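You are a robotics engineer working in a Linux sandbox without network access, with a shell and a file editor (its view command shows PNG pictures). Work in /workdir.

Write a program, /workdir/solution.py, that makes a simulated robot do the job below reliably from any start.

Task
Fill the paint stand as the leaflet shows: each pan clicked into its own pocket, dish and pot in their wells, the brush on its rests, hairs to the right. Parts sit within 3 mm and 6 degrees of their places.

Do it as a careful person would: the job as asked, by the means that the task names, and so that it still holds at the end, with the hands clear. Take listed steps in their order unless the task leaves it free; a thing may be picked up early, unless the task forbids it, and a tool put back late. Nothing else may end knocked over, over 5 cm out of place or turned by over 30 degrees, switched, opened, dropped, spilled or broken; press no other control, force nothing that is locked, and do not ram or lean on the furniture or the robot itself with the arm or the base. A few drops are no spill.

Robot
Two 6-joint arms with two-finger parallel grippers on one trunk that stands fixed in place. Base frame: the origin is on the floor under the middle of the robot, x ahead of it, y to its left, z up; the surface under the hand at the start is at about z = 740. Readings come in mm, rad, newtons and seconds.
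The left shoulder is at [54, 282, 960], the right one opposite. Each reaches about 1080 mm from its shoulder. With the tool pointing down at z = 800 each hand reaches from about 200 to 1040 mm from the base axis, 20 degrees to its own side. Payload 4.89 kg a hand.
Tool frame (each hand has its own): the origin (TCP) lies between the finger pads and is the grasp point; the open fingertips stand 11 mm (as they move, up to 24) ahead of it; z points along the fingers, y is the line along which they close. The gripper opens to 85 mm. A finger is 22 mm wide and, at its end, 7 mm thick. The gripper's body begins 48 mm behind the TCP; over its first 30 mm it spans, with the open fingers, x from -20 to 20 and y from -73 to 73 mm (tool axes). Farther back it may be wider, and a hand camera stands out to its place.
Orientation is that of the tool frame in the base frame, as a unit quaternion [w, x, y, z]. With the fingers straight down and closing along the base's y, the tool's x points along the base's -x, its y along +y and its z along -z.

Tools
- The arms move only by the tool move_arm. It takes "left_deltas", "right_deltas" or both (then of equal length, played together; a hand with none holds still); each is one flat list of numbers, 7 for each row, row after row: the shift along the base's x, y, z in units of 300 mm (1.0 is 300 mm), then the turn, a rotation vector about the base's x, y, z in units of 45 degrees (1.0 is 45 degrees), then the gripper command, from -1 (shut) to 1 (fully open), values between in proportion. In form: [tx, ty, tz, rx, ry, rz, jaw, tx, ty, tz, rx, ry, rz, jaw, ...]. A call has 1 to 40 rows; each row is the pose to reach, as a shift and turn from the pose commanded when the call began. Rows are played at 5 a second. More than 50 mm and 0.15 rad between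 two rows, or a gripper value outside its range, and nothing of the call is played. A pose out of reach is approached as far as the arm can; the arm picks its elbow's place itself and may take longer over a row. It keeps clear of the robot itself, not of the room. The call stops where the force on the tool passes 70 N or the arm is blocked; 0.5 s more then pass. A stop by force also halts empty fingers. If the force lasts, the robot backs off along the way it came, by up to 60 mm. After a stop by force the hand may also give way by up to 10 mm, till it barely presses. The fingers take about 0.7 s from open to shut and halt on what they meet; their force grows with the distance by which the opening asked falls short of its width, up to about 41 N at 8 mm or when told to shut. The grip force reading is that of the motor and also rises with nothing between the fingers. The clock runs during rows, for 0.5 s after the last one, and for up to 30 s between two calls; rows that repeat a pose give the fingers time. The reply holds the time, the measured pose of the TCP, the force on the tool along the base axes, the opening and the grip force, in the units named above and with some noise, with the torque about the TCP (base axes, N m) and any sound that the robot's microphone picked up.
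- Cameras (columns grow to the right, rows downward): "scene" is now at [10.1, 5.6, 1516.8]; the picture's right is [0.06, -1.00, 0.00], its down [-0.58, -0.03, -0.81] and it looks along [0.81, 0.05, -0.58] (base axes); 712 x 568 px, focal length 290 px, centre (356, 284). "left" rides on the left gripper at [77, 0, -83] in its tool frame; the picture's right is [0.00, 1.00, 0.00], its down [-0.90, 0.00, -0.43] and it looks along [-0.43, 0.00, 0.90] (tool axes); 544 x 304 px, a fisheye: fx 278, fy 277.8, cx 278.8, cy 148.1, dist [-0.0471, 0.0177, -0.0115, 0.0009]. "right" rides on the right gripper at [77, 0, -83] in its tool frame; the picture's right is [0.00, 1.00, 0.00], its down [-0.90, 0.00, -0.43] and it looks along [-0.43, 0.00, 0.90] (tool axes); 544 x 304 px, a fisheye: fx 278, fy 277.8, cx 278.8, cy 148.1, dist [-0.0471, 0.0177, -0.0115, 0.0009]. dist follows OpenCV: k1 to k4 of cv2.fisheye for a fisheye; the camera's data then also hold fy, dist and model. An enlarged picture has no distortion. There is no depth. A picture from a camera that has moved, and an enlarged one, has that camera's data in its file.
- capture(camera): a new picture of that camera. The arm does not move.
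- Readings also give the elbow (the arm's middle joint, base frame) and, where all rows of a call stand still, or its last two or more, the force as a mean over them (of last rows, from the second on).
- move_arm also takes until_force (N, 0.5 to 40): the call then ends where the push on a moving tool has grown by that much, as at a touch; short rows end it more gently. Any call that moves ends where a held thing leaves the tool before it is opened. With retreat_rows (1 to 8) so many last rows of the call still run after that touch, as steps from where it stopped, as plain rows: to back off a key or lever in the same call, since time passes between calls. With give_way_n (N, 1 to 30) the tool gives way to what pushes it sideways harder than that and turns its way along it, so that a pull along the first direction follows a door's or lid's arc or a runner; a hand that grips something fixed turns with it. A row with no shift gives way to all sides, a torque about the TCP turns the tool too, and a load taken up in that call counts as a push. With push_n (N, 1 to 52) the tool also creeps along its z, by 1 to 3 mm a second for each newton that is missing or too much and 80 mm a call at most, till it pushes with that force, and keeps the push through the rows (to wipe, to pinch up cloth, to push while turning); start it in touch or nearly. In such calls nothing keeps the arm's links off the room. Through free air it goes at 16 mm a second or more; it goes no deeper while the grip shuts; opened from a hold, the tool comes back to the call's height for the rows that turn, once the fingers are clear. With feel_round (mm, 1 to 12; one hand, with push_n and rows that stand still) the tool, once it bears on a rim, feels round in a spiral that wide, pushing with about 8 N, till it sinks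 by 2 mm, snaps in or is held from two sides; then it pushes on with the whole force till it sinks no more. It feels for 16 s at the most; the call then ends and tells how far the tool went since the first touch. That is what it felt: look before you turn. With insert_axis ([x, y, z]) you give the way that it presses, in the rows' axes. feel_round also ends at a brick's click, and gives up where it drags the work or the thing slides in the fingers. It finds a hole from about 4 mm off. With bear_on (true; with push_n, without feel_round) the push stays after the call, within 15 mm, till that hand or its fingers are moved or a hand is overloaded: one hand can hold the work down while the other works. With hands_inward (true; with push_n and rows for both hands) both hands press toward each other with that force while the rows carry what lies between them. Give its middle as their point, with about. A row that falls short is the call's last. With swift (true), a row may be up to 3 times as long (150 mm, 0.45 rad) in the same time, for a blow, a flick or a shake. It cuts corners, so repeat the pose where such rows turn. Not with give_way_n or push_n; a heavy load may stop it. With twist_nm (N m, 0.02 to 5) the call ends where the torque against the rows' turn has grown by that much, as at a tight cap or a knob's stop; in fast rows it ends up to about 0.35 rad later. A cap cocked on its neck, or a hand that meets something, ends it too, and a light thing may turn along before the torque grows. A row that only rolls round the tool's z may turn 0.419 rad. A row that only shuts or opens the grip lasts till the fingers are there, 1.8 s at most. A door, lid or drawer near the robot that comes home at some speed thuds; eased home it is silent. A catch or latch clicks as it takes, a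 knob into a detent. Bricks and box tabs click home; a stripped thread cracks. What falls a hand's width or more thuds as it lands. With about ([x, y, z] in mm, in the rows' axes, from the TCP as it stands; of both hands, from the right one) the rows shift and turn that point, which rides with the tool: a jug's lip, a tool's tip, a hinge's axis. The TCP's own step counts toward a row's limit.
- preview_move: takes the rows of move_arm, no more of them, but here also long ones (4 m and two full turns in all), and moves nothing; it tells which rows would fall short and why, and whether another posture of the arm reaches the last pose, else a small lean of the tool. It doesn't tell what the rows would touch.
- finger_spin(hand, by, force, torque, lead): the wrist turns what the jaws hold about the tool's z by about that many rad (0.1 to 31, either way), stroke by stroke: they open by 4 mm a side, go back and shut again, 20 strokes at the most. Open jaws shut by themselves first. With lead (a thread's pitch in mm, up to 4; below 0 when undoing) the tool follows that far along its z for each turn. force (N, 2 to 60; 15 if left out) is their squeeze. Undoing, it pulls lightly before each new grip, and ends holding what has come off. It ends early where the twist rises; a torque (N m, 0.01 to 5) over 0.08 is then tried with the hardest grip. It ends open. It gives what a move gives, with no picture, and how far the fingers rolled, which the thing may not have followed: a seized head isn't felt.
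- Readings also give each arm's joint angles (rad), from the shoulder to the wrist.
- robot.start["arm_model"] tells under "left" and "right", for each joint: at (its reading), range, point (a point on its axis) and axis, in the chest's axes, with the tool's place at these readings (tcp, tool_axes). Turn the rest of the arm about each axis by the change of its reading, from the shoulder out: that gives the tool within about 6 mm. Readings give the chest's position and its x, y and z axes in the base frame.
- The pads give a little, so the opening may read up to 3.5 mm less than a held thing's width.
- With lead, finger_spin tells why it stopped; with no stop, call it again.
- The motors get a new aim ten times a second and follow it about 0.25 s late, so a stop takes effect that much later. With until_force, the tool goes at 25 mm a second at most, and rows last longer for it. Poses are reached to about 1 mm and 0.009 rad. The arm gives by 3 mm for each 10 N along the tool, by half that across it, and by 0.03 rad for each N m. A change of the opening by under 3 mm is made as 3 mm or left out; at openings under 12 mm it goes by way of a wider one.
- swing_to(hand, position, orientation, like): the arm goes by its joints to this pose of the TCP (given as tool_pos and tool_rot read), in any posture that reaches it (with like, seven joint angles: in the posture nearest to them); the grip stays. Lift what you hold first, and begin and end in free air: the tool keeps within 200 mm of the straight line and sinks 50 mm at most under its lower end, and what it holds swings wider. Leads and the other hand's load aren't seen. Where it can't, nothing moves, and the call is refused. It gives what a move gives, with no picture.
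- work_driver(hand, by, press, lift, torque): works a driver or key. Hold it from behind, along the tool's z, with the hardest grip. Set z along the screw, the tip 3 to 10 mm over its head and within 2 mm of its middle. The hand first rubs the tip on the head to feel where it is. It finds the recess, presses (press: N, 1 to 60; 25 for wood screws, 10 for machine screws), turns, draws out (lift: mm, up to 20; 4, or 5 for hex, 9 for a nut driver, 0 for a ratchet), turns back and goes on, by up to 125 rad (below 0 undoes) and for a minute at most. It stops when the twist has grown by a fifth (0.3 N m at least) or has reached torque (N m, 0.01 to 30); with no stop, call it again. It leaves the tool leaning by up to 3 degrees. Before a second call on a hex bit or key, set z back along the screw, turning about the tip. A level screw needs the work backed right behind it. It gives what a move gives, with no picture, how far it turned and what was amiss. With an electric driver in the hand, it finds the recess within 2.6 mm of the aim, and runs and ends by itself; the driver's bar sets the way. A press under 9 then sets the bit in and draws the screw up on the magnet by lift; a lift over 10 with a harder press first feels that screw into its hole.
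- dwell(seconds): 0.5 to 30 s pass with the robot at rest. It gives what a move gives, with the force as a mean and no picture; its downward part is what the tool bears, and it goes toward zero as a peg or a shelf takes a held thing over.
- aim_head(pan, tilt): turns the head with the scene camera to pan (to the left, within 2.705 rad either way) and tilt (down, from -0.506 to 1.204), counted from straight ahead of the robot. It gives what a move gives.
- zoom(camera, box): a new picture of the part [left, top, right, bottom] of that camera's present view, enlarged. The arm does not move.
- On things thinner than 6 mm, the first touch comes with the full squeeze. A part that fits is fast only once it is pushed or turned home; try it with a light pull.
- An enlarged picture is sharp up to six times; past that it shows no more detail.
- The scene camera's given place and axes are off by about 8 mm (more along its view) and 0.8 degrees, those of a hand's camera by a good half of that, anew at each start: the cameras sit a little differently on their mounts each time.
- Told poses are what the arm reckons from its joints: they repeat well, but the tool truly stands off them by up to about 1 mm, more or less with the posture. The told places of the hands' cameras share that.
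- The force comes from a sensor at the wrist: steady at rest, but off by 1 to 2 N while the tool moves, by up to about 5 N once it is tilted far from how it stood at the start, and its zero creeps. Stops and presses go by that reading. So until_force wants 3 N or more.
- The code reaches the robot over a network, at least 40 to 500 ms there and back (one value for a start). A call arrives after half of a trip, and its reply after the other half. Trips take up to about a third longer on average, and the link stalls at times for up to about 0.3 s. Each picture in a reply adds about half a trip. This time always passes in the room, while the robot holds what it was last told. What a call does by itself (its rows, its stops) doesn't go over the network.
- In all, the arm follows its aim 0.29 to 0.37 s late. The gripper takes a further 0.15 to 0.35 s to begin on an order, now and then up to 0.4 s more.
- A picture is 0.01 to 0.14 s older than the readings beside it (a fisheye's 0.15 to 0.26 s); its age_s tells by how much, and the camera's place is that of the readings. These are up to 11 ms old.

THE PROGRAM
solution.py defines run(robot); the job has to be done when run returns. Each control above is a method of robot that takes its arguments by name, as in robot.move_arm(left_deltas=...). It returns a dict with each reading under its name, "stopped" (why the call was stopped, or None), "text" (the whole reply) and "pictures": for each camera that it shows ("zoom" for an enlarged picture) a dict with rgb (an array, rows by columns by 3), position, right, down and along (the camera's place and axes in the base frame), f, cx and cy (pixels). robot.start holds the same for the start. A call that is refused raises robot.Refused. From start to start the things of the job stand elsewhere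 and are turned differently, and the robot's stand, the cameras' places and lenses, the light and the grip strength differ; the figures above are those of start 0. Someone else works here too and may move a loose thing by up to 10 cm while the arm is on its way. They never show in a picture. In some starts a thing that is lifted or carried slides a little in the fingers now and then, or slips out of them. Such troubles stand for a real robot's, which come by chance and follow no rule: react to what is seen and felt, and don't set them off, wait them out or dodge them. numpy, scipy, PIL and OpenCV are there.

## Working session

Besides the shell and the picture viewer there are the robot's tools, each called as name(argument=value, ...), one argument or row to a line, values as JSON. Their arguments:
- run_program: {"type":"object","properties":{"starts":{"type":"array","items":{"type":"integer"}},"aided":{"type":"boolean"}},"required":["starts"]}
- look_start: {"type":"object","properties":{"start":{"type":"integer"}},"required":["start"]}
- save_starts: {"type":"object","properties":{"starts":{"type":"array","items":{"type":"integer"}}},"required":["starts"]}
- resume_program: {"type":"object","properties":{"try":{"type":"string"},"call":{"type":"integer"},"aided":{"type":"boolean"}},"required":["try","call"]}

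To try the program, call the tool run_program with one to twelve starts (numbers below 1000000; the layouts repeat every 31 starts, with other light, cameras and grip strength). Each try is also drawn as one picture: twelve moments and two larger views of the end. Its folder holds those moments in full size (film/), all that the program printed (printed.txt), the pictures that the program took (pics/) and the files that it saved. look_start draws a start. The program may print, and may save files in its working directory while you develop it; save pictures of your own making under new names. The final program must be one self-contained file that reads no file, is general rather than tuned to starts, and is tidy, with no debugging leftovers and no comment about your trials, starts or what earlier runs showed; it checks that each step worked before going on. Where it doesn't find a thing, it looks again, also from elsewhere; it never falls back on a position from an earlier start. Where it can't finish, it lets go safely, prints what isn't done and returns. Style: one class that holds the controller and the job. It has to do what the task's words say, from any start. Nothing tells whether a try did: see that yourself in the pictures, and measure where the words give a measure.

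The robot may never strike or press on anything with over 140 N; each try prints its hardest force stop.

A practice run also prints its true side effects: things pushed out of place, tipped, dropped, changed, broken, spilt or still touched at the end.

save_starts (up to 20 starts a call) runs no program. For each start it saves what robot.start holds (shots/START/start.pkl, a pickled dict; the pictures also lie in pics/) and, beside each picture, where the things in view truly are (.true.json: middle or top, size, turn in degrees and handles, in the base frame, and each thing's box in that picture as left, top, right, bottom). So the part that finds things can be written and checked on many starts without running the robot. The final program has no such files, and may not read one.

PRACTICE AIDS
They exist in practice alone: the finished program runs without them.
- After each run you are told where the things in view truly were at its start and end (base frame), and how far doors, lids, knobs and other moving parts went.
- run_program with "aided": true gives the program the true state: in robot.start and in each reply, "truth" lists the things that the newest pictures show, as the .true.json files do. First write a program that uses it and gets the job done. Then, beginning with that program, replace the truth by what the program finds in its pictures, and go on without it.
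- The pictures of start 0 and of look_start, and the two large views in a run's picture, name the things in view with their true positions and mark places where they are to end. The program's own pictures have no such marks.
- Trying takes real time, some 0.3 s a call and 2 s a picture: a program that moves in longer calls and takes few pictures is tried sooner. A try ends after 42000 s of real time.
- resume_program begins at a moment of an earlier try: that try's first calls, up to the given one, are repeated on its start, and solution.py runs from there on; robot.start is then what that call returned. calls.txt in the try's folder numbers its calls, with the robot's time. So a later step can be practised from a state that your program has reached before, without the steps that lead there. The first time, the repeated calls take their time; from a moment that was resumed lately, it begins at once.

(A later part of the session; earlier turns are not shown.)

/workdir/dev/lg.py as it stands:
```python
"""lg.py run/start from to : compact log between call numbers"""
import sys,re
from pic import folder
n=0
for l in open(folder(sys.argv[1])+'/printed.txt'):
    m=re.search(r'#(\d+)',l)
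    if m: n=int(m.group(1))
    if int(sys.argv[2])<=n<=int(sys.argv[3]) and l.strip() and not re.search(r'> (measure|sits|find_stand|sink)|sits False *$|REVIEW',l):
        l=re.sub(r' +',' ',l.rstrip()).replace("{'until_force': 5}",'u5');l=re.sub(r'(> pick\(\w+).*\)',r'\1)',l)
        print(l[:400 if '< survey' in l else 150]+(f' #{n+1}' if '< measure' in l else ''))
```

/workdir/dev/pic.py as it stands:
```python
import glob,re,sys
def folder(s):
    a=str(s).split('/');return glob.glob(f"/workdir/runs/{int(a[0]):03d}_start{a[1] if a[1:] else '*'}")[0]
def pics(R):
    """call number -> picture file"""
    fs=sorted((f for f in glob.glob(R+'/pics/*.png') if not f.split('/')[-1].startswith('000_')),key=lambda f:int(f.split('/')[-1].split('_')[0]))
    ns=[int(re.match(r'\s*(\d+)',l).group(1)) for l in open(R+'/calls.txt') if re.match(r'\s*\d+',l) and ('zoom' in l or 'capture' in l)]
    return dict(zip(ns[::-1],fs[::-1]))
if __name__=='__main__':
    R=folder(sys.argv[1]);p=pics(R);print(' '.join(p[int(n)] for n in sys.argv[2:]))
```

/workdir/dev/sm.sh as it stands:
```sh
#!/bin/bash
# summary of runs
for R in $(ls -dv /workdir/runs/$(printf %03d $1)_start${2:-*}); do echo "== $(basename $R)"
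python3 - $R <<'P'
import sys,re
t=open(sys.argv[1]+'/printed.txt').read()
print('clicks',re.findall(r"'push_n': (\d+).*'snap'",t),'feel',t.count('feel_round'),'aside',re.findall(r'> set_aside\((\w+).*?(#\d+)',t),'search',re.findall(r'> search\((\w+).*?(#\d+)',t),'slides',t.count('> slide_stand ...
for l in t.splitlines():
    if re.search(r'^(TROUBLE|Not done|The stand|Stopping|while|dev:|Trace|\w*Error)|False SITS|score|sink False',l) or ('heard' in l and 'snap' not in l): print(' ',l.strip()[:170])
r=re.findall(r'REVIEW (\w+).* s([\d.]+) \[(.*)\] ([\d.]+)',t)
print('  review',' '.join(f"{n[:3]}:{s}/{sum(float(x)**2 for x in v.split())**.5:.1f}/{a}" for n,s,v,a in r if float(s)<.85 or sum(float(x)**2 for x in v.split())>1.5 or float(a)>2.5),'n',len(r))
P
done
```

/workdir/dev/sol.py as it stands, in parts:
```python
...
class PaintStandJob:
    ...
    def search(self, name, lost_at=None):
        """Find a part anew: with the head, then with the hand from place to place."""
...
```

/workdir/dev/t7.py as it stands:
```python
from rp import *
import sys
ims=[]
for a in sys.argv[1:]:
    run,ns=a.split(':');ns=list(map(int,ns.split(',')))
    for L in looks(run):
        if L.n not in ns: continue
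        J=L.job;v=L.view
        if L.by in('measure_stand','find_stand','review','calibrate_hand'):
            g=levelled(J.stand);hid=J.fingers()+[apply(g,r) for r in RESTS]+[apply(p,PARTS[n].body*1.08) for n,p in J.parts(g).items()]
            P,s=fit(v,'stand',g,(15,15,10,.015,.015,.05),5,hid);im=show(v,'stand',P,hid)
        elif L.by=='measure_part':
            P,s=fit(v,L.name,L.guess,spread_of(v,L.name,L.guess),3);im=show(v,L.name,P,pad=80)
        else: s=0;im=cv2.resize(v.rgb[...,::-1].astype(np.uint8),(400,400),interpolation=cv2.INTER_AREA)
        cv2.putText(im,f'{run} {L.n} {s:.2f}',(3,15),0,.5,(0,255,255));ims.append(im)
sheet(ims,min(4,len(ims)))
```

View /workdir/dev/a.png

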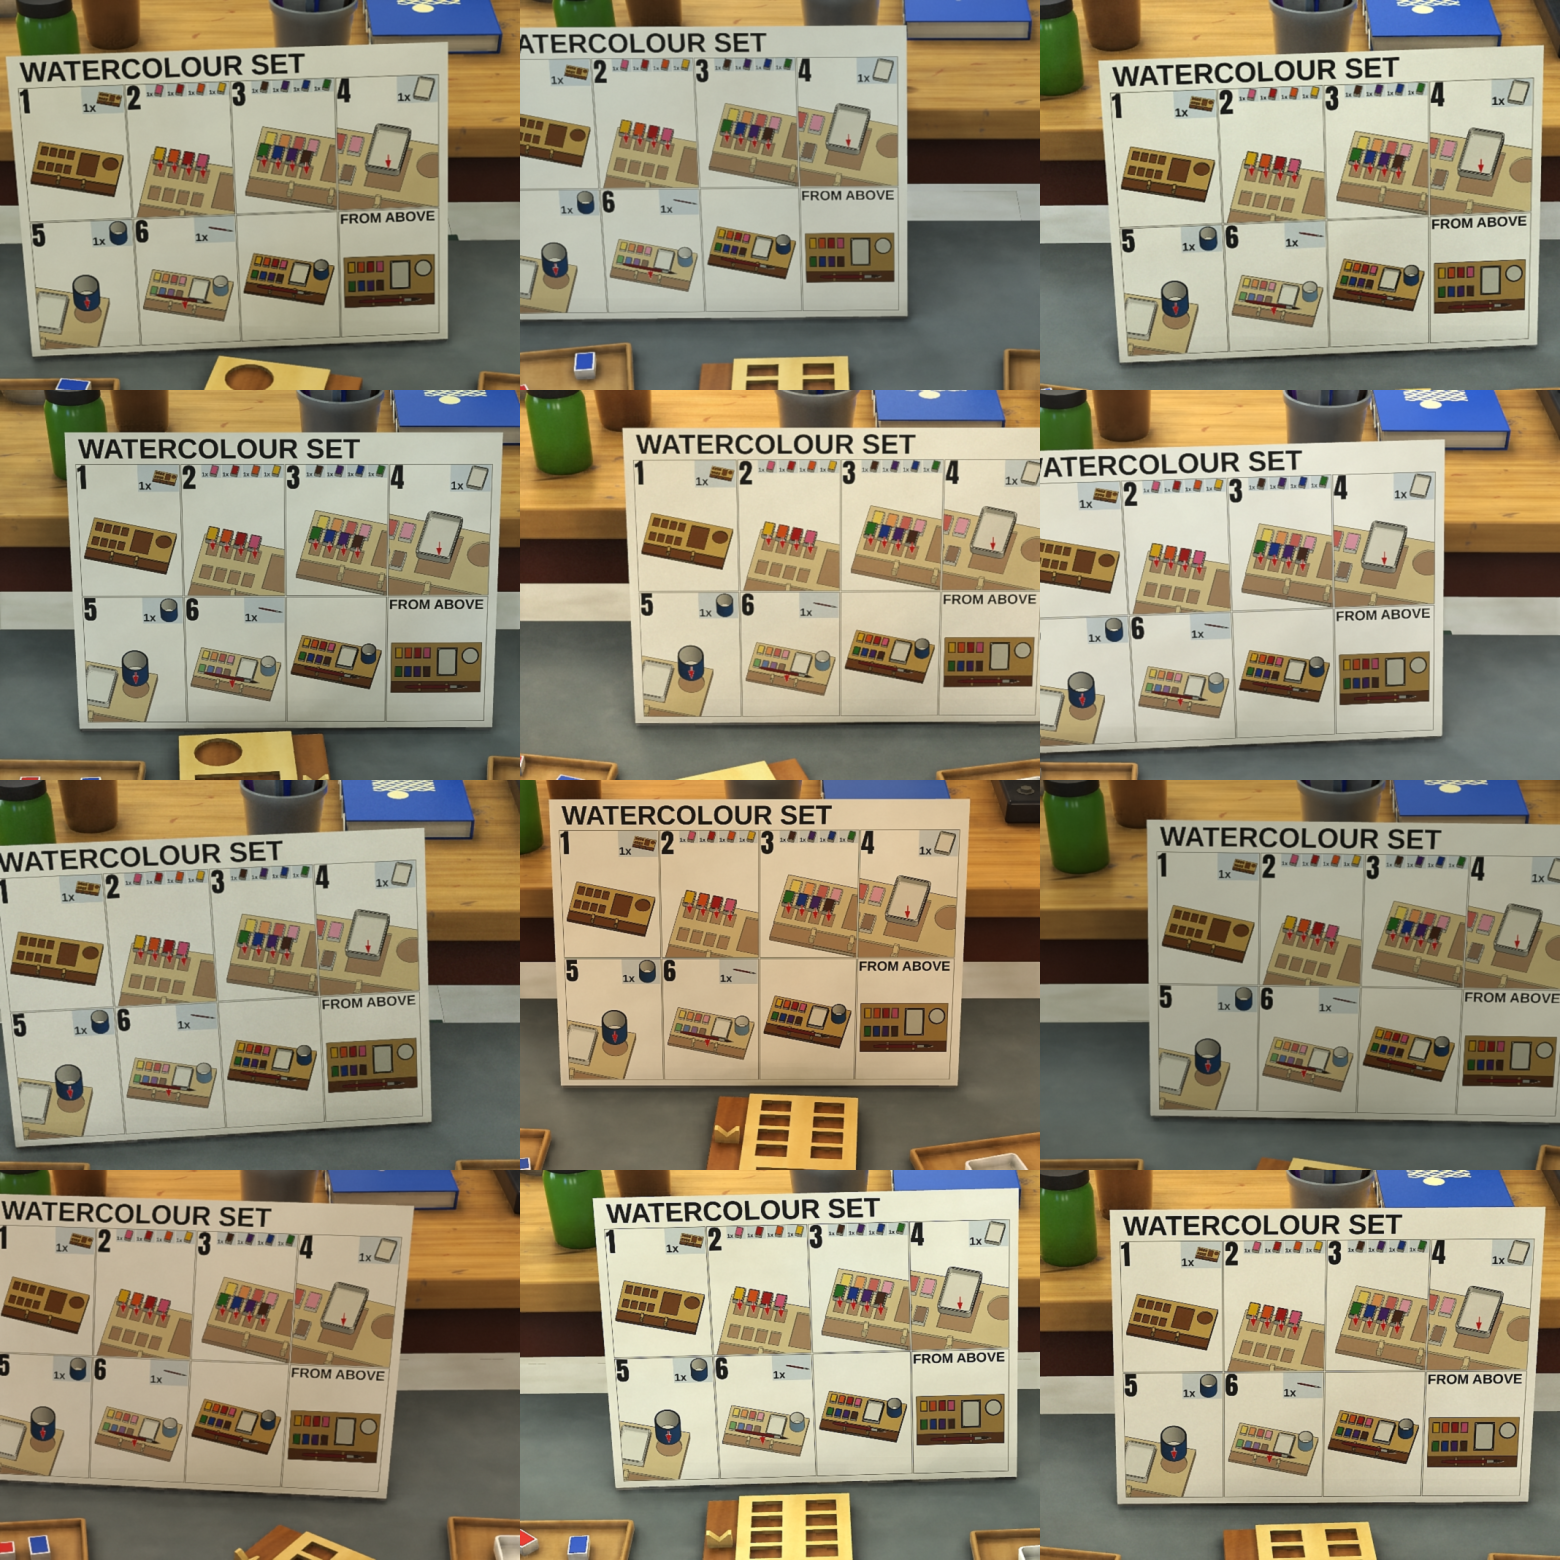

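run_program(
  starts=[13,14,15,16,17,18,19,20,21],
)

```text
start 13: the program ran to its end; ended at 595 s after 386 calls; force stops 0; side effects: none; picture: runs/017_start13/film.png
truly, at the start (base frame, mm): wooden paint stand middle [919.0, -108.0, 754.0], turned 177.0 degrees; enamel mixing dish middle [923.0, -325.0, 753.0], turned -98.0 degrees; enamel water pot middle [908.0, -424.0, 770.0], turned -102.0 degrees; red mop brush middle [805.0, -354.0, 759.0], turned -102.0 degrees; yellow paint pan middle [863.0, 200.0, 750.0], turned -54.0 degrees; orange paint pan middle [858.0, 299.0, 750.0], turned -155.0 degrees; red paint pan middle [951.0, 231.0, 750.0], turned -46.0 degrees; pink paint pan middle [812.0, 178.0, 750.0], turned -95.0 degrees; green paint pan middle [903.0, 260.0, 750.0], turned -62.0 degrees; blue paint pan middle [955.0, 133.0, 750.0], turned 175.0 degrees; purple paint pan middle [819.0, 235.0, 750.0], turned -103.0 degrees; brown paint pan middle [958.0, 276.0, 750.0], turned -102.0 degrees; paint pan tray middle [885.0, 227.0, 746.0], turned -97.0 degrees; water pot tray middle [879.0, -367.0, 750.0], turned -102.0 degrees; yellow t-shirt middle [879.0, 512.0, 778.0], its own corners (two of the hem, then the upper outer ends) [[822.0, 516.0, 745.0], [860.0, 510.0, 745.0], [904.0, 416.0, 745.0], [832.0, 591.0, 745.0]], the middle of its top edge [974.0, 505.0, 745.0], 20% lying open; plywood shirt bin middle [880.0, 505.0, 765.0], turned -90.0 degrees
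truly, at the end (base frame, mm): wooden paint stand middle [916.0, -106.0, 754.0], turned 177.0 degrees; enamel mixing dish middle [887.0, -123.0, 761.0], turned -3.0 degrees; enamel water pot middle [821.0, -135.0, 778.0], turned -69.0 degrees; red mop brush middle [918.0, -50.0, 767.0], turned 177.0 degrees; yellow paint pan middle [1018.0, -155.0, 759.0], turned -3.0 degrees; orange paint pan middle [992.0, -153.0, 759.0], turned 177.0 degrees; red paint pan middle [966.0, -152.0, 759.0], turned -3.0 degrees; pink paint pan middle [940.0, -151.0, 759.0], turned -3.0 degrees; green paint pan middle [1021.0, -101.0, 759.0], turned -3.0 degrees; blue paint pan middle [995.0, -100.0, 759.0], turned 177.0 degrees; purple paint pan middle [969.0, -98.0, 759.0], turned 177.0 degrees; brown paint pan middle [943.0, -97.0, 759.0], turned 177.0 degrees; yellow t-shirt middle [879.0, 512.0, 778.0], its own corners (two of the hem, then the upper outer ends) [[822.0, 516.0, 745.0], [860.0, 510.0, 745.0], [904.0, 416.0, 745.0], [832.0, 591.0, 745.0]], the middle of its top edge [974.0, 505.0, 745.0], 20% lying open

start 14: the program ran to its end; ended at 654 s after 374 calls; force stops 0; side effects: none; picture: runs/017_start14/film.png
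truly, at the start (base frame, mm): wooden paint stand middle [838.0, -17.0, 754.0], turned -87.0 degrees; enamel mixing dish middle [873.0, -268.0, 753.0], turned -85.0 degrees; enamel water pot middle [879.0, -368.0, 770.0], turned -89.0 degrees; red mop brush middle [763.0, -321.0, 759.0], turned -89.0 degrees; yellow paint pan middle [845.0, 182.0, 750.0], turned -90.0 degrees; orange paint pan middle [753.0, 247.0, 750.0], turned 37.0 degrees; red paint pan middle [870.0, 230.0, 750.0], turned 24.0 degrees; pink paint pan middle [779.0, 182.0, 750.0], turned -88.0 degrees; green paint pan middle [845.0, 298.0, 750.0], turned -83.0 degrees; blue paint pan middle [921.0, 185.0, 750.0], turned 3.0 degrees; purple paint pan middle [828.0, 225.0, 750.0], turned 12.0 degrees; brown paint pan middle [911.0, 298.0, 750.0], turned -95.0 degrees; water pot tray middle [838.0, -319.0, 750.0], turned -89.0 degrees; paint pan tray middle [845.0, 240.0, 746.0], turned -90.0 degrees
truly, at the end (base frame, mm): wooden paint stand middle [836.0, -17.0, 754.0], turned -85.0 degrees; enamel mixing dish middle [856.0, -45.0, 761.0], turned -86.0 degrees; enamel water pot middle [878.0, -107.0, 778.0], turned -81.0 degrees; red mop brush middle [780.0, -24.0, 767.0], turned -85.0 degrees; yellow paint pan middle [869.0, 91.0, 759.0], turned -85.0 degrees; orange paint pan middle [871.0, 65.0, 759.0], turned -85.0 degrees; red paint pan middle [874.0, 39.0, 759.0], turned -85.0 degrees; pink paint pan middle [876.0, 13.0, 759.0], turned -84.0 degrees; green paint pan middle [815.0, 86.0, 759.0], turned -85.0 degrees; blue paint pan middle [818.0, 60.0, 759.0], turned -85.0 degrees; purple paint pan middle [820.0, 34.0, 759.0], turned -85.0 degrees; brown paint pan middle [823.0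, 8.0, 759.0], turned 95.0 degrees; yellow t-shirt middle [829.0, 562.0, 778.0], its own corners (two of the hem, then the upper outer ends) [[772.0, 566.0, 745.0], [810.0, 560.0, 745.0], [854.0, 466.0, 745.0], [782.0, 641.0, 745.0]], the middle of its top edge [924.0, 555.0, 745.0], 20% lying open; plywood shirt bin middle [830.0, 555.0, 765.0], turned -90.0 degrees; water pot tray middle [839.0, -319.0, 750.0], turned -89.0 degrees

start 15: the program ran to its end; ended at 703 s after 393 calls; force stops 0; side effects: none; picture: runs/017_start15/film.png
truly, at the start (base frame, mm): wooden paint stand middle [885.0, 88.0, 754.0], turned -6.0 degrees; enamel mixing dish middle [862.0, -188.0, 753.0], turned -75.0 degrees; enamel water pot middle [886.0, -285.0, 770.0], turned -79.0 degrees; red mop brush middle [764.0, -260.0, 759.0], turned -79.0 degrees; yellow paint pan middle [846.0, 269.0, 750.0], turned -102.0 degrees; orange paint pan middle [806.0, 396.0, 750.0], turned -98.0 degrees; red paint pan middle [923.0, 312.0, 750.0], turned -99.0 degrees; pink paint pan middle [751.0, 268.0, 750.0], turned -53.0 degrees; green paint pan middle [870.0, 382.0, 750.0], turned -95.0 degrees; blue paint pan middle [911.0, 255.0, 750.0], turned -97.0 degrees; purple paint pan middle [765.0, 354.0, 750.0], turned 161.0 degrees; brown paint pan middle [935.0, 369.0, 750.0], turned -107.0 degrees; paint pan tray middle [858.0, 325.0, 746.0], turned -102.0 degrees
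truly, at the end (base frame, mm): wooden paint stand middle [883.0, 88.0, 754.0], turned -7.0 degrees; enamel mixing dish middle [914.0, 100.0, 761.0], turned -7.0 degrees; enamel water pot middle [981.0, 110.0, 778.0], turned -46.0 degrees; red mop brush middle [878.0, 32.0, 767.0], turned -7.0 degrees; yellow paint pan middle [785.0, 143.0, 759.0], turned 173.0 degrees; orange paint pan middle [811.0, 140.0, 759.0], turned 173.0 degrees; red paint pan middle [837.0, 137.0, 759.0], turned 173.0 degrees; pink paint pan middle [862.0, 134.0, 759.0], turned -7.0 degrees; green paint pan middle [779.0, 89.0, 759.0], turned 173.0 degrees; blue paint pan middle [805.0, 86.0, 759.0], turned 173.0 degrees; purple paint pan middle [830.0, 83.0, 759.0], turned 173.0 degrees; brown paint pan middle [856.0, 80.0, 759.0], turned 173.0 degrees

start 16: the program ran to its end; ended at 605 s after 393 calls; force stops 0; side effects: none; picture: runs/017_start16/film.png
truly, at the start (base frame, mm): wooden paint stand middle [840.0, -28.0, 754.0], turned -88.0 degrees; enamel mixing dish middle [872.0, -298.0, 753.0], turned -85.0 degrees; enamel water pot middle [879.0, -398.0, 770.0], turned -89.0 degrees; red mop brush middle [764.0, -352.0, 759.0], turned -89.0 degrees; yellow paint pan middle [860.0, 160.0, 750.0], turned -38.0 degrees; orange paint pan middle [778.0, 297.0, 750.0], turned -88.0 degrees; red paint pan middle [908.0, 234.0, 750.0], turned -89.0 degrees; pink paint pan middle [815.0, 173.0, 750.0], turned 66.0 degrees; green paint pan middle [862.0, 315.0, 750.0], turned 85.0 degrees; blue paint pan middle [923.0, 159.0, 750.0], turned -174.0 degrees; purple paint pan middle [776.0, 254.0, 750.0], turned -117.0 degrees; brown paint pan middle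 [910.0, 292.0, 750.0], turned -97.0 degrees; paint pan tray middle [842.0, 237.0, 746.0], turned -92.0 degrees; water pot tray middle [838.0, -349.0, 750.0], turned -89.0 degrees
truly, at the end (base frame, mm): wooden paint stand middle [839.0, -27.0, 754.0], turned -87.0 degrees; enamel mixing dish middle [859.0, -57.0, 761.0], turned -87.0 degrees; enamel water pot middle [878.0, -119.0, 778.0], turned -94.0 degrees; red mop brush middle [783.0, -32.0, 767.0], turned -87.0 degrees; yellow paint pan middle [877.0, 79.0, 759.0], turned -87.0 degrees; orange paint pan middle [878.0, 53.0, 759.0], turned -87.0 degrees; red paint pan middle [879.0, 27.0, 759.0], turned -87.0 degrees; pink paint pan middle [881.0, 1.0, 759.0], turned -87.0 degrees; green paint pan middle [823.0, 76.0, 759.0], turned -87.0 degrees; blue paint pan middle [824.0, 50.0, 759.0], turned 93.0 degrees; purple paint pan middle [825.0, 24.0, 759.0], turned 93.0 degrees; brown paint pan middle [827.0, -2.0, 759.0], turned 93.0 degrees; yellow t-shirt middle [829.0, 562.0, 778.0], its own corners (two of the hem, then the upper outer ends) [[772.0, 566.0, 745.0], [810.0, 560.0, 745.0], [854.0, 466.0, 745.0], [782.0, 641.0, 745.0]], the middle of its top edge [924.0, 555.0, 745.0], 20% lying open; plywood shirt bin middle [830.0, 555.0, 765.0], turned -90.0 degrees; water pot tray middle [839.0, -349.0, 750.0], turned -89.0 degrees

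start 17: the program ran to its end; ended at 583 s after 377 calls; force stops 0; side effects: none; picture: runs/017_start17/film.png
truly, at the start (base frame, mm): wooden paint stand middle [806.0, -113.0, 754.0], turned -167.0 degrees; enamel mixing dish middle [884.0, -357.0, 753.0], turned -94.0 degrees; enamel water pot middle [875.0, -457.0, 770.0], turned -98.0 degrees; red mop brush middle [768.0, -393.0, 759.0], turned -98.0 degrees; yellow paint pan middle [874.0, 101.0, 750.0], turned 18.0 degrees; orange paint pan middle [782.0, 235.0, 750.0], turned -84.0 degrees; red paint pan middle [916.0, 182.0, 750.0], turned -85.0 degrees; pink paint pan middle [787.0, 119.0, 750.0], turned -86.0 degrees; green paint pan middle [823.0, 246.0, 750.0], turned -177.0 degrees; blue paint pan middle [918.0, 124.0, 750.0], turned -83.0 degrees; purple paint pan middle [784.0, 177.0, 750.0], turned -94.0 degrees; brown paint pan middle [921.0, 222.0, 750.0], turned -93.0 degrees; water pot tray middle [843.0, -402.0, 750.0], turned -98.0 degrees; paint pan tray middle [850.0, 179.0, 746.0], turned -88.0 degrees
truly, at the end (base frame, mm): wooden paint stand middle [804.0, -113.0, 754.0], turned -167.0 degrees; enamel mixing dish middle [780.0, -137.0, 761.0], turned 13.0 degrees; enamel water pot middle [720.0, -167.0, 778.0], turned -61.0 degrees; red mop brush middle [791.0, -59.0, 767.0], turned -167.0 degrees; yellow paint pan middle [915.0, -132.0, 759.0], turned 13.0 degrees; orange paint pan middle [890.0, -138.0, 759.0], turned 13.0 degrees; red paint pan middle [864.0, -144.0, 759.0], turned 13.0 degrees; pink paint pan middle [839.0, -149.0, 759.0], turned 13.0 degrees; green paint pan middle [903.0, -79.0, 759.0], turned -167.0 degrees; blue paint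 pan middle [878.0, -85.0, 759.0], turned 13.0 degrees; purple paint pan middle [852.0, -91.0, 759.0], turned 13.0 degrees; brown paint pan middle [827.0, -97.0, 759.0], turned 12.0 degrees; yellow t-shirt middle [829.0, 512.0, 778.0], its own corners (two of the hem, then the upper outer ends) [[772.0, 516.0, 745.0], [810.0, 510.0, 745.0], [854.0, 416.0, 745.0], [782.0, 591.0, 745.0]], the middle of its top edge [924.0, 505.0, 745.0], 20% lying open; plywood shirt bin middle [830.0, 505.0, 765.0], turned -90.0 degrees; water pot tray middle [842.0, -402.0, 750.0], turned -98.0 degrees

start 18: the program ran to its end; ended at 685 s after 393 calls; force stops 0; side effects: none; picture: runs/017_start18/film.png
truly, at the start (base frame, mm): wooden paint stand middle [799.0, 37.0, 754.0], turned 28.0 degrees; enamel mixing dish middle [873.0, -268.0, 753.0], turned -92.0 degrees; enamel water pot middle [867.0, -368.0, 770.0], turned -96.0 degrees; red mop brush middle [758.0, -307.0, 759.0], turned -96.0 degrees; yellow paint pan middle [845.0, 232.0, 750.0], turned -90.0 degrees; orange paint pan middle [785.0, 363.0, 750.0], turned -150.0 degrees; red paint pan middle [895.0, 315.0, 750.0], turned -161.0 degrees; pink paint pan middle [771.0, 210.0, 750.0], turned 140.0 degrees; green paint pan middle [845.0, 348.0, 750.0], turned -83.0 degrees; blue paint pan middle [911.0, 232.0, 750.0], turned -85.0 degrees; purple paint pan middle [754.0, 274.0, 750.0], turned -152.0 degrees; brown paint pan middle [924.0, 363.0, 750.0], turned 80.0 degrees; paint pan tray middle [845.0, 290.0, 746.0], turned -90.0 degrees; water pot tray middle [832.0, -314.0, 750.0], turned -96.0 degrees; yellow t-shirt middle [829.0, 612.0, 778.0], its own corners (two of the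 hem, then the upper outer ends) [[772.0, 616.0, 745.0], [810.0, 610.0, 745.0], [854.0, 516.0, 745.0], [782.0, 691.0, 745.0]], the middle of its top edge [924.0, 605.0, 745.0], 20% lying open; plywood shirt bin middle [830.0, 605.0, 765.0], turned -90.0 degrees
truly, at the end (base frame, mm): wooden paint stand middle [800.0, 37.0, 754.0], turned 27.0 degrees; enamel mixing dish middle [819.0, 66.0, 761.0], turned -153.0 degrees; enamel water pot middle [868.0, 110.0, 778.0], turned -70.0 degrees; red mop brush middle [826.0, -13.0, 767.0], turned 27.0 degrees; yellow paint pan middle [688.0, 28.0, 759.0], turned 27.0 degrees; orange paint pan middle [711.0, 39.0, 759.0], turned -153.0 degrees; red paint pan middle [734.0, 51.0, 759.0], turned -153.0 degrees; pink paint pan middle [757.0, 63.0, 759.0], turned -153.0 degrees; green paint pan middle [712.0, -21.0, 759.0], turned 27.0 degrees; blue paint pan middle [735.0, -9.0, 759.0], turned 27.0 degrees; purple paint pan middle [759.0, 3.0, 759.0], turned -153.0 degrees; brown paint pan middle [782.0, 15.0, 759.0], turned 27.0 degrees; water pot tray middle [833.0, -314.0, 750.0], turned -96.0 degrees; yellow t-shirt middle [829.0, 612.0, 778.0], its own corners (two of the hem, then the upper outer ends) [[772.0, 616.0, 745.0], [810.0, 610.0, 745.0], [854.0, 516.0, 745.0], [782.0, 691.0, 745.0]], the middle of its top edge [924.0, 605.0, 745.0], 20% lying open; plywood shirt bin middle [830.0, 605.0, 765.0], turned -90.0 degrees

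start 19: the program ran to its end; ended at 962 s after 441 calls; force stops 0; side effects: none; picture: runs/017_start19/film.png
truly, at the start (base frame, mm): wooden paint stand middle [855.0, 48.0, 754.0], turned -179.0 degrees; enamel mixing dish middle [860.0, -182.0, 753.0], turned -82.0 degrees; enamel water pot middle [872.0, -282.0, 770.0], turned -86.0 degrees; red mop brush middle [754.0, -241.0, 759.0], turned -86.0 degrees; yellow paint pan middle [866.0, 292.0, 750.0], turned -93.0 degrees; orange paint pan middle [806.0, 412.0, 750.0], turned -89.0 degrees; red paint pan middle [935.0, 347.0, 750.0], turned -90.0 degrees; pink paint pan middle [784.0, 295.0, 750.0], turned 132.0 degrees; green paint pan middle [872.0, 408.0, 750.0], turned -86.0 degrees; blue paint pan middle [932.0, 289.0, 750.0], turned -88.0 degrees; purple paint pan middle [783.0, 359.0, 750.0], turned 104.0 degrees; brown paint pan middle [938.0, 405.0, 750.0], turned -98.0 degrees; water pot tray middle [829.0, -235.0, 750.0], turned -86.0 degrees; paint pan tray middle [869.0, 350.0, 746.0], turned -93.0 degrees
truly, at the end (base frame, mm): wooden paint stand middle [854.0, 50.0, 754.0], turned -178.0 degrees; enamel mixing dish middle [826.0, 31.0, 761.0], turned 2.0 degrees; enamel water pot middle [760.0, 13.0, 778.0], turned -69.0 degrees; red mop brush middle [851.0, 106.0, 767.0], turned -178.0 degrees; yellow paint pan middle [959.0, 10.0, 759.0], turned -178.0 degrees; orange paint pan middle [933.0, 9.0, 759.0], turned -178.0 degrees; red paint pan middle [907.0, 8.0, 759.0], turned -179.0 degrees; pink paint pan middle [881.0, 7.0, 759.0], turned -178.0 degrees; green paint pan middle [958.0, 64.0, 759.0], turned -178.0 degrees; blue paint pan middle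 [932.0, 63.0, 759.0], turned 2.0 degrees; purple paint pan middle [906.0, 62.0, 759.0], turned -178.0 degrees; brown paint pan middle [880.0, 61.0, 759.0], turned -179.0 degrees

start 20: the program ran to its end; ended at 623 s after 378 calls; force stops 0; side effects: none; picture: runs/017_start20/film.png
truly, at the start (base frame, mm): wooden paint stand middle [832.0, -37.0, 754.0], turned 16.0 degrees; enamel mixing dish middle [888.0, -268.0, 753.0], turned -96.0 degrees; enamel water pot middle [876.0, -367.0, 770.0], turned -100.0 degrees; red mop brush middle [771.0, -300.0, 759.0], turned -100.0 degrees; yellow paint pan middle [860.0, 153.0, 750.0], turned 86.0 degrees; orange paint pan middle [774.0, 287.0, 750.0], turned -86.0 degrees; red paint pan middle [905.0, 228.0, 750.0], turned -87.0 degrees; pink paint pan middle [773.0, 171.0, 750.0], turned -88.0 degrees; green paint pan middle [840.0, 286.0, 750.0], turned -83.0 degrees; blue paint pan middle [915.0, 165.0, 750.0], turned 39.0 degrees; purple paint pan middle [763.0, 220.0, 750.0], turned 31.0 degrees; brown paint pan middle [906.0, 286.0, 750.0], turned -95.0 degrees; paint pan tray middle [839.0, 228.0, 746.0], turned -90.0 degrees; water pot tray middle [845.0, -311.0, 750.0], turned -100.0 degrees
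truly, at the end (base frame, mm): wooden paint stand middle [831.0, -37.0, 754.0], turned 16.0 degrees; enamel mixing dish middle [855.0, -13.0, 761.0], turned 16.0 degrees; enamel water pot middle [912.0, 22.0, 778.0], turned -89.0 degrees; red mop brush middle [848.0, -90.0, 767.0], turned 16.0 degrees; yellow paint pan middle [719.0, -24.0, 759.0], turned -164.0 degrees; orange paint pan middle [744.0, -17.0, 759.0], turned 16.0 degrees; red paint pan middle [769.0, -10.0, 759.0], turned 16.0 degrees; pink paint pan middle [794.0, -3.0, 759.0], turned 16.0 degrees; green paint pan middle [734.0, -76.0, 759.0], turned 16.0 degrees; blue paint pan middle [759.0, -69.0, 759.0], turned 16.0 degrees; purple paint pan middle [784.0, -62.0, 759.0], turned 17.0 degrees; brown paint pan middle [809.0, -54.0, 759.0], turned -164.0 degrees; yellow t-shirt middle [829.0, 562.0, 778.0], its own corners (two of the hem, then the upper outer ends) [[772.0, 566.0, 745.0], [810.0, 560.0, 745.0], [854.0, 466.0, 745.0], [782.0, 641.0, 745.0]], the middle of its top edge [924.0, 555.0, 745.0], 20% lying open; plywood shirt bin middle [830.0, 555.0, 765.0], turned -90.0 degrees; water pot tray middle [845.0, -311.0, 750.0], turned -99.0 degrees

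start 21: the program ran to its end; ended at 587 s after 380 calls; force stops 0; side effects: none; picture: runs/017_start21/film.png
truly, at the start (base frame, mm): wooden paint stand middle [797.0, 4.0, 754.0], turned 180.0 degrees; enamel mixing dish middle [859.0, -204.0, 753.0], turned -90.0 degrees; enamel water pot middle [858.0, -304.0, 770.0], turned -94.0 degrees; red mop brush middle [746.0, -248.0, 759.0], turned -94.0 degrees; yellow paint pan middle [845.0, 232.0, 750.0], turned -90.0 degrees; orange paint pan middle [768.0, 372.0, 750.0], turned 112.0 degrees; red paint pan middle [874.0, 278.0, 750.0], turned -51.0 degrees; pink paint pan middle [748.0, 252.0, 750.0], turned 12.0 degrees; green paint pan middle [829.0, 346.0, 750.0], turned -21.0 degrees; blue paint pan middle [911.0, 232.0, 750.0], turned -85.0 degrees; purple paint pan middle [802.0, 291.0, 750.0], turned 122.0 degrees; brown paint pan middle [917.0, 329.0, 750.0], turned 124.0 degrees; paint pan tray middle [845.0, 290.0, 746.0], turned -90.0 degrees; yellow t-shirt middle [829.0, 612.0, 778.0], its own corners (two of the hem, then the upper outer ends) [[772.0, 616.0, 745.0], [810.0, 610.0, 745.0], [854.0, 516.0, 745.0], [782.0, 691.0, 745.0]], the middle of its top edge [924.0, 605.0, 745.0], 20% lying open; plywood shirt bin middle [830.0, 605.0, 765.0], turned -90.0 degrees; water pot tray middle [821.0, -252.0, 750.0], turned -94.0 degrees
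truly, at the end (base frame, mm): wooden paint stand middle [795.0, 6.0, 754.0], turned 180.0 degrees; enamel mixing dish middle [766.0, -12.0, 761.0], turned 0.0 degrees; enamel water pot middle [701.0, -28.0, 778.0], turned -64.0 degrees; red mop brush middle [794.0, 62.0, 767.0], turned 180.0 degrees; yellow paint pan middle [899.0, -38.0, 759.0], turned 0.0 degrees; orange paint pan middle [873.0, -38.0, 759.0], turned 180.0 degrees; red paint pan middle [847.0, -38.0, 759.0], turned 0.0 degrees; pink paint pan middle [821.0, -37.0, 759.0], turned 0.0 degrees; green paint pan middle [899.0, 16.0, 759.0], turned 0.0 degrees; blue paint pan middle [873.0, 16.0, 759.0], turned 0.0 degrees; purple paint pan middle [847.0, 16.0, 759.0], turned 180.0 degrees; brown paint pan middle [821.0, 17.0, 759.0], turned 180.0 degrees; yellow t-shirt middle [829.0, 612.0, 778.0], its own corners (two of the hem, then the upper outer ends) [[772.0, 616.0, 745.0], [810.0, 610.0, 745.0], [854.0, 516.0, 745.0], [782.0, 691.0, 745.0]], the middle of its top edge [924.0, 605.0, 745.0], 20% lying open; water pot tray middle [821.0, -252.0, 750.0], turned -94.0 degrees; plywood shirt bin middle [830.0, 605.0, 765.0], turned -90.0 degrees
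```

```bash
cd /workdir/dev && ./sm.sh 17; ls ../runs/017_start13 | head -30 | tr '\n' ' '
```

```text
== 017_start13
clicks ['30', '30', '30', '40', '40', '40', '30', '30'] feel 0 aside [('blue', '#210')] search [] slides 2
  stand score 0.81 #22
  stand score 0.81 #22
  stand score 0.66 #22
  TROUBLE #202 blue pan: the fingers missed it
  The stand is filled.
  review dis:1.00/1.5/0.1 n 11
== 017_start14
clicks ['30', '30', '30', '30', '40', '30', '30', '40'] feel 0 aside [('orange', '#96')] search [] slides 2
  stand score 0.67 #27
  stand score 0.67 #27
  stand score 0.79 #31
  stand score 0.79 #31
  stand score 0.78 #31
  The stand is filled.
  review  n 11
== 017_start15
clicks ['30', '40', '40', '30', '30', '30', '30', '30'] feel 0 aside [('pink', '#150'), ('purple', '#241')] search [] slides 2
  The stand is filled.
  review  n 11
== 017_start16
clicks ['30', '30', '40', '30', '30', '30', '30', '30'] feel 0 aside [('yellow', '#72'), ('blue', '#216')] search [] slides 2
  stand score 0.67 #27
  stand score 0.72 #31
  The stand is filled.
  review  n 11
== 017_start17
clicks ['30', '40', '30', '30', '30', '30', '40', '30'] feel 0 aside [('yellow', '#73')] search [] slides 2
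  The stand is filled.
  review dis:1.00/1.3/0.3 n 11
== 017_start18
clicks ['40', '30', '30', '30', '30', '30', '30', '30'] feel 0 aside [('pink', '#151'), ('purple', '#244')] search [] slides 2
  stand score 0.70 #16
  stand score 0.70 #16
  The stand is filled.
  review  n 11
== 017_start19
clicks ['30', '40', '30', '30', '30', '30', '30', '30'] feel 4 aside [('purple', '#238'), ('dish', '#332')] search [] slides 2
  orange pan score 0.00 #101
  TROUBLE #101 orange pan: it is gone
  ..< sink False  SINK dish [ 1.    3.26 -3.95]
  ..< sink False  SINK dish [ 1.18  1.96 -3.93]
  ..< sink False  SINK dish [ 1.73  2.87 -3.4 ]
  ..< sink False  SINK dish [-0.7   3.3  -3.63]
  TROUBLE #350 dish: it could not be lined up with its place
  The stand is filled.
  review dis:1.00/1.3/0.0 pot:1.00/1.2/0.0 n 11
== 017_start20
clicks ['40', '30', '40', '30', '30', '30', '30', '30'] feel 0 aside [] search [] slides 3
  stand score 0.69 #16
  stand score 0.69 #16
  stand score 0.21 #51
  stand score 0.12 #52
  TROUBLE #52 yellow pan: the stand has moved
  The stand is filled.
  review  n 11
== 017_start21
clicks ['30', '40', '40', '30', '40', '40', '40', '30'] feel 0 aside [] search [('pink', '#152')] slides 2
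  stand score 0.67 #25
  stand score 0.68 #25
  stand score 0.68 #25
  stand score 0.67 #25
  pink pan score 0.09 #148
  TROUBLE #148 pink pan: it is gone
  The stand is filled.
  review dis:1.00/1.4/0.0 n 11
bare010.png bare040.png bare046.png bare068.png bare358.png bare379.png bare385.png calls.txt film film.png leaflet.png looks.pkl pics printed.txt solution.py state.pkl 
```

```bash
cd /workdir/dev; python3 lg.py 17/13 194 215; echo; python3 lg.py 17/19 305 372 | grep -v measure_stand
```

```text
> fit_part(blue pan) #194 t299.9
.> sight(blue pan, []) #194 t299.9
.< sight tool=[944.05 135.22 777.58] y-4.8 t3.0 width=30 opening=36 proper=False cost=22.32 seen [954.18 134.33 743.64] y175.2 t0.3
.> pick(blue) #197 t303.6
..< measure_part [954.1 134.56 744.24] y175.2 t0.1 delta [ 0.1 -0.21 0.6 -0.04 0.33 -0.01] #199
.. #200 left u5 [943.5, 135.2, 778.1] F [0.4, 0.5, 0.0] w 35.5
TROUBLE #202 blue pan: the fingers missed it
.> sight(blue pan, [1]) #204 t315.9
.< sight tool=[952.45 133.98 778.14] y-5.7 t6.0 width=30 opening=36 proper=False cost=23.51 seen [954.79 133.74 743.72] y174.3 t0.4
.> pick(blue) #206 t317.4
..< measure_part [954.86 133.73 744.53] y174.3 t0.1 delta [-0.06 -0. 0.81 0.03 0.49 0. ] #208
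.. #209 left u5 [952.7, 134.4, 778.8] F [0.5, 0.7, 0.5] w 35.9
.> set_aside(blue pan) #210 t323.6
.. #214 left u5 [904.1, 160.2, 779.4] F [0.7, 0.7, 0.9] w 30.0 STOP
..> release(blue pan) #215 t333.3

..< measure_part [655.55 38.52 778.74] y91.2 t1.1 delta [-0.65 -0.36 7.18 0.2 -0.68 -0.07] #308
... #310 right u5 [655.1, 41.1, 777.4] F [-0.1, 0.6, 1.0] w 53.5 STOP
... #311 right {'push_n': 10, 'feel_round': 3} [652.2, 39.8, 777.6] F [-0.5, -6.4, 10.3] w 53.5 {'the right tool went sinc': '[-3.1, -1.2, 0.0]'}
..< sink False SINK dish [ 1. 3.26 -3.95]
..< measure_part [655.61 39.7 772.35] y91.3 t0.3 delta [-0.04 -0.02 0. -0.17 -0.02 -0.01] #315
... #317 right u5 [654.1, 41.8, 777.6] F [-0.5, -0.6, 1.3] w 53.5 STOP
... #318 right {'push_n': 10, 'feel_round': 3} [651.8, 40.2, 777.8] F [-0.2, -5.6, 10.1] w 53.5 {'the right tool went sinc': '[-2.3, -1.6, 0.1]'}
..< sink False SINK dish [ 1.18 1.96 -3.93]
..< measure_part [654.36 41.46 772.26] y92.0 t0.1 delta [ 0.29 0.01 0. 0.15 0.04 -0.07] #322
... #324 right u5 [652.6, 40.9, 777.3] F [-1.0, 0.4, 1.2] w 53.5 STOP
... #325 right {'push_n': 10, 'feel_round': 3} [649.7, 39.3, 777.3] F [1.7, -4.3, 8.9] w 53.5 {'the right tool went sinc': '[-2.8, -1.5, 0.0]'}
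..< sink False SINK dish [ 1.73 2.87 -3.4 ]
..< measure_part [652.51 40.21 771.45] y91.8 t0.6 delta [-0.25 0.19 0. -0.12 -0.03 0.03] #329
... #331 right u5 [651.4, 40.2, 777.8] F [-1.0, 0.2, 0.5] w 53.5 STOP
... #332 right {'push_n': 10, 'feel_round': 3} [647.6, 40.6, 777.4] F [1.5, -1.2, 8.7] w 53.5 {'the right tool went sinc': '[-3.8, 0.4, 0.0]'}
..< sink False SINK dish [-0.7 3.3 -3.63]
..> set_aside(dish) #332 t739.4
... #337 right u5 [664.4, -76.7, 768.6] F [-0.8, 0.0, 1.4] w 53.5 STOP
... #342 right u5 [618.3, -79.1, 768.3] F [-0.7, 0.8, 0.9] w 53.5 STOP
... #347 right u5 [572.2, -79.1, 768.5] F [-0.5, 0.8, 1.1] w 53.5 STOP
...> release(dish) #348 t776.4
TROUBLE #350 dish: it could not be lined up with its place
.> sight(dish, []) #351 t783.2
.< sight tool=[572.2 -80.37 768.04] y90.2 t0.0 width=54 opening=65 proper=True cost=1.21 seen [572.17 -80.37 740.74] y90.2 t0.1
.> pick(dish) #353 t785.0
..< measure_part [572.54 -80.33 740.71] y90.1 t0.1 delta [ 0.04 -0.37 -0.03 -0.1 0.08 -0.03] #355
.. #356 right u5 [572.6, -80.5, 767.6] F [-0.8, 0.1, 0.7] w 65.5
.> insert(dish) #357 t794.9
..< measure_part [651.68 39.52 772.62] y91.3 t0.6 delta [ 0.33 -0.14 -0. -0.18 -0.07 0.21] #362
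... #364 right u5 [649.4, 39.3, 780.0] F [-0.4, 0.5, 0.8] w 53.5 STOP
..< sink True SINK dish [ 0.1 -0.4 0.32]
..> release(dish) #364 t808.5
.> sight(dish, []) #366 t813.4
.< sight tool=[649.71 39.65 780.2 ] y90.4 t0.0 width=54 opening=65 proper=True cost=1.09 seen [649.73 39.63 752.9 ] y90.4 t0.1
.< sits True SITS dish [-0.36 0.35 -0.19] 0.2
> fit_part(pot) #369 t815.2
.> sight(pot, []) #369 t815.2
.< sight tool=[ 872.82 -282.93 790.66] y14.0 t0.0 width=46 opening=57 proper=True cost=0.24 seen [ 872.43 -283.12 745.05] y74.0 t0.5
.> pick(pot) #372 t822.6
```

```bash
cd /workdir/dev && python3 lg.py 17/19 292 307; python3 t7.py 17/19:301,308,329,362 17/13:199,208; grep -h "measure_part.*delta" ../runs/01[457]*/printed.txt | python3 -c "
import sys,re
for l in sys.stdin:
    d=list(map(float,re.search(r'delta \[(.*)\]',l).group(1).split()))
    if abs(d[2])>1.3 or max(map(abs,d[3:]))>2.5 or max(map(abs,d[:2]))>2: print(re.sub(' +',' ',l.strip()))
"
```

```text
.. #292 left u5 [710.6, 68.3, 791.2] F [0.2, 0.2, 1.0] w 13.7 STOP
.. #293 left {'push_n': 30, 'give_way_n': 3} [710.8, 67.7, 789.7] F [-2.9, 0.6, 29.6] w 13.9 {'heard': 'snap'}
> fit_part(dish) #295 t606.0
.> sight(dish, []) #297 t611.5
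.< sight tool=[ 860.92 -183.24 771.64] y8.0 t0.0 width=54 opening=65 proper=True cost=1.11 seen [ 860.87 -183.22 744.34] y8.0 t0.2
.> pick(dish) #299 t615.5
..< measure_part [ 861. -183.43 744.56] y8.0 t0.1 delta [ 0.09 -0.23 0.22 -0.1 -0. 0.01] #301
.. #302 right u5 [861.1, -183.1, 772.2] F [-0.3, 0.1, 0.9] w 65.3
.> insert(dish) #303 t625.7
..< measure_stand True stand [685.37 57.75 757.95] y-178.5 t0.1 #307
..< measure_part [655.55 38.52 778.74] y91.2 t1.1 delta [-0.65 -0.36 7.18 0.2 -0.68 -0.07] #308
..< measure_part [648.32 -16.11 766.72] y167.7 t0.6 delta [-0.8 0.82 -4.06 -0.12 0.46 -0.05]
..< measure_part [612.32 -63.07 771.1 ] y167.5 t0.4 delta [-2.31 0.83 0.01 -0.13 0.39 0.33]
..< measure_part [635.55 -68.94 768.48] y166.9 t0.6 delta [-0.17 0.93 -2.75 0.19 0.33 -0.61]
..< measure_part [661.31 -74.35 768.75] y167.2 t0.3 delta [-0.71 0.94 -1.97 -0.32 0.28 -0.07]
..< measure_part [838.75 378.8 744.49] y-144.6 t0.5 delta [-30.4 4.98 -0.11 0.22 0.55 -1.05]
..< measure_part [781.7 70.72 774.63] y91.9 t0.8 delta [-0.79 0.93 2.87 -0.09 0.55 -0. ]
..< measure_part [781.91 71. 773.47] y91.8 t1.2 delta [-0.11 0.61 2.92 0.28 0.23 0. ]
..< measure_part [783.56 72.35 776.26] y61.7 t0.2 delta [-0.22 0.39 4.9 -0.03 -0.16 -0. ]
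..< measure_part [783.97 72.38 771.4 ] y91.9 t0.9 delta [-0.43 0.77 1.37 0.23 0.71 -0. ]
..< measure_part [783.63 72.17 772.52] y91.9 t0.8 delta [-1.01 0.85 1.81 0.12 0.49 -0. ]
..< measure_part [783. 72.83 774. ] y62.2 t0.5 delta [-1. 0.58 3.45 0.36 0.16 -0. ]
..< measure_part [785.03 74.04 772.72] y62.1 t1.0 delta [-0.8 -0.1 1.44 0.05 0.37 0. ]
..< measure_part [729.33 -83.4 771.68] y-118.5 t0.7 delta [2.53 1.01 0.01 0.26 0.34 0.09]
..< measure_part [ 764.54 -298.93 759.29] y-89.3 t0.1 delta [ 0.33 0.03 1.47 -0. -0.04 -0.05]
..< measure_part [ 764.82 -317.87 759.51] y-105.2 t0.1 delta [ 0.35 -0.16 1.53 -0. -0.02 0.01]
..< measure_part [798.07 31.19 768.99] y-177.8 t0.2 delta [-2.08 -0.47 -2.08 -0.07 0.44 0.07]
..< measure_part [742.04 83.42 769.91] y-177.4 t0.4 delta [-0.47 -0.37 -2.1 0.22 0.24 -0.13]
..< measure_part [ 747.39 -353.19 759.99] y-95.3 t0.1 delta [ 0.47 0.19 1.62 0. -0.02 -0.01]
..< measure_part [ 763.94 -319.27 758.91] y-89.5 t0.1 delta [ 0.38 0.2 1.59 -0. -0.03 -0.04]
..< measure_part [575.57 44.33 767.85] y174.0 t0.2 delta [-0. -0.78 -2.88 0.12 0.37 -0.65]
..< measure_part [596.41 -11.42 768.29] y173.7 t0.3 delta [-0.39 -0.8 -2.74 0.33 0.25 0.06]
..< measure_part [783.06 6.7 771.04] y92.7 t0.1 delta [-2.89 0.18 0.01 0.1 0.31 0.03]
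..< measure_part [725.06 83.05 769.48] y92.5 t0.5 delta [-3.23 -0.01 -1.86 0.12 0.49 0.08]
..< measure_part [727.47 30.78 771.55] y92.5 t0.2 delta [-2.31 0.21 0.01 -0.12 0.3 -0.3 ]
..< measure_part [728.57 4.93 771.16] y92.8 t0.5 delta [-3.03 0.14 0. 0.07 0.54 0.12]
..< measure_part [ 768.17 -391.1 760.21] y-97.9 t0.1 delta [ 0.3 -0.1 1.38 -0. -0.03 0.02]
..< measure_part [566.89 -33.44 770.95] y27.9 t0.6 delta [-2.06 -1.46 0.01 0.21 -0.26 0.39]
..< measure_part [735.36 67.92 769.08] y-178.7 t0.1 delta [ 0.42 1.28 -2.56 0.09 0.02 -0.1 ]
..< measure_part [655.55 38.52 778.74] y91.2 t1.1 delta [-0.65 -0.36 7.18 0.2 -0.68 -0.07]
..< measure_part [739.17 20.23 769.51] y-179.8 t0.3 delta [-1.1 0.03 -2.07 -0.06 0.4 0.29]
..< measure_part [764.45 74.88 771.62] y179.2 t0.4 delta [-2.28 -0.49 -0. 0.06 0.34 -0.43]
..< measure_part [651.56 48.34 777.68] y90.0 t0.3 delta [1.16 0.13 6.1 0.1 0.04 0.06]
```

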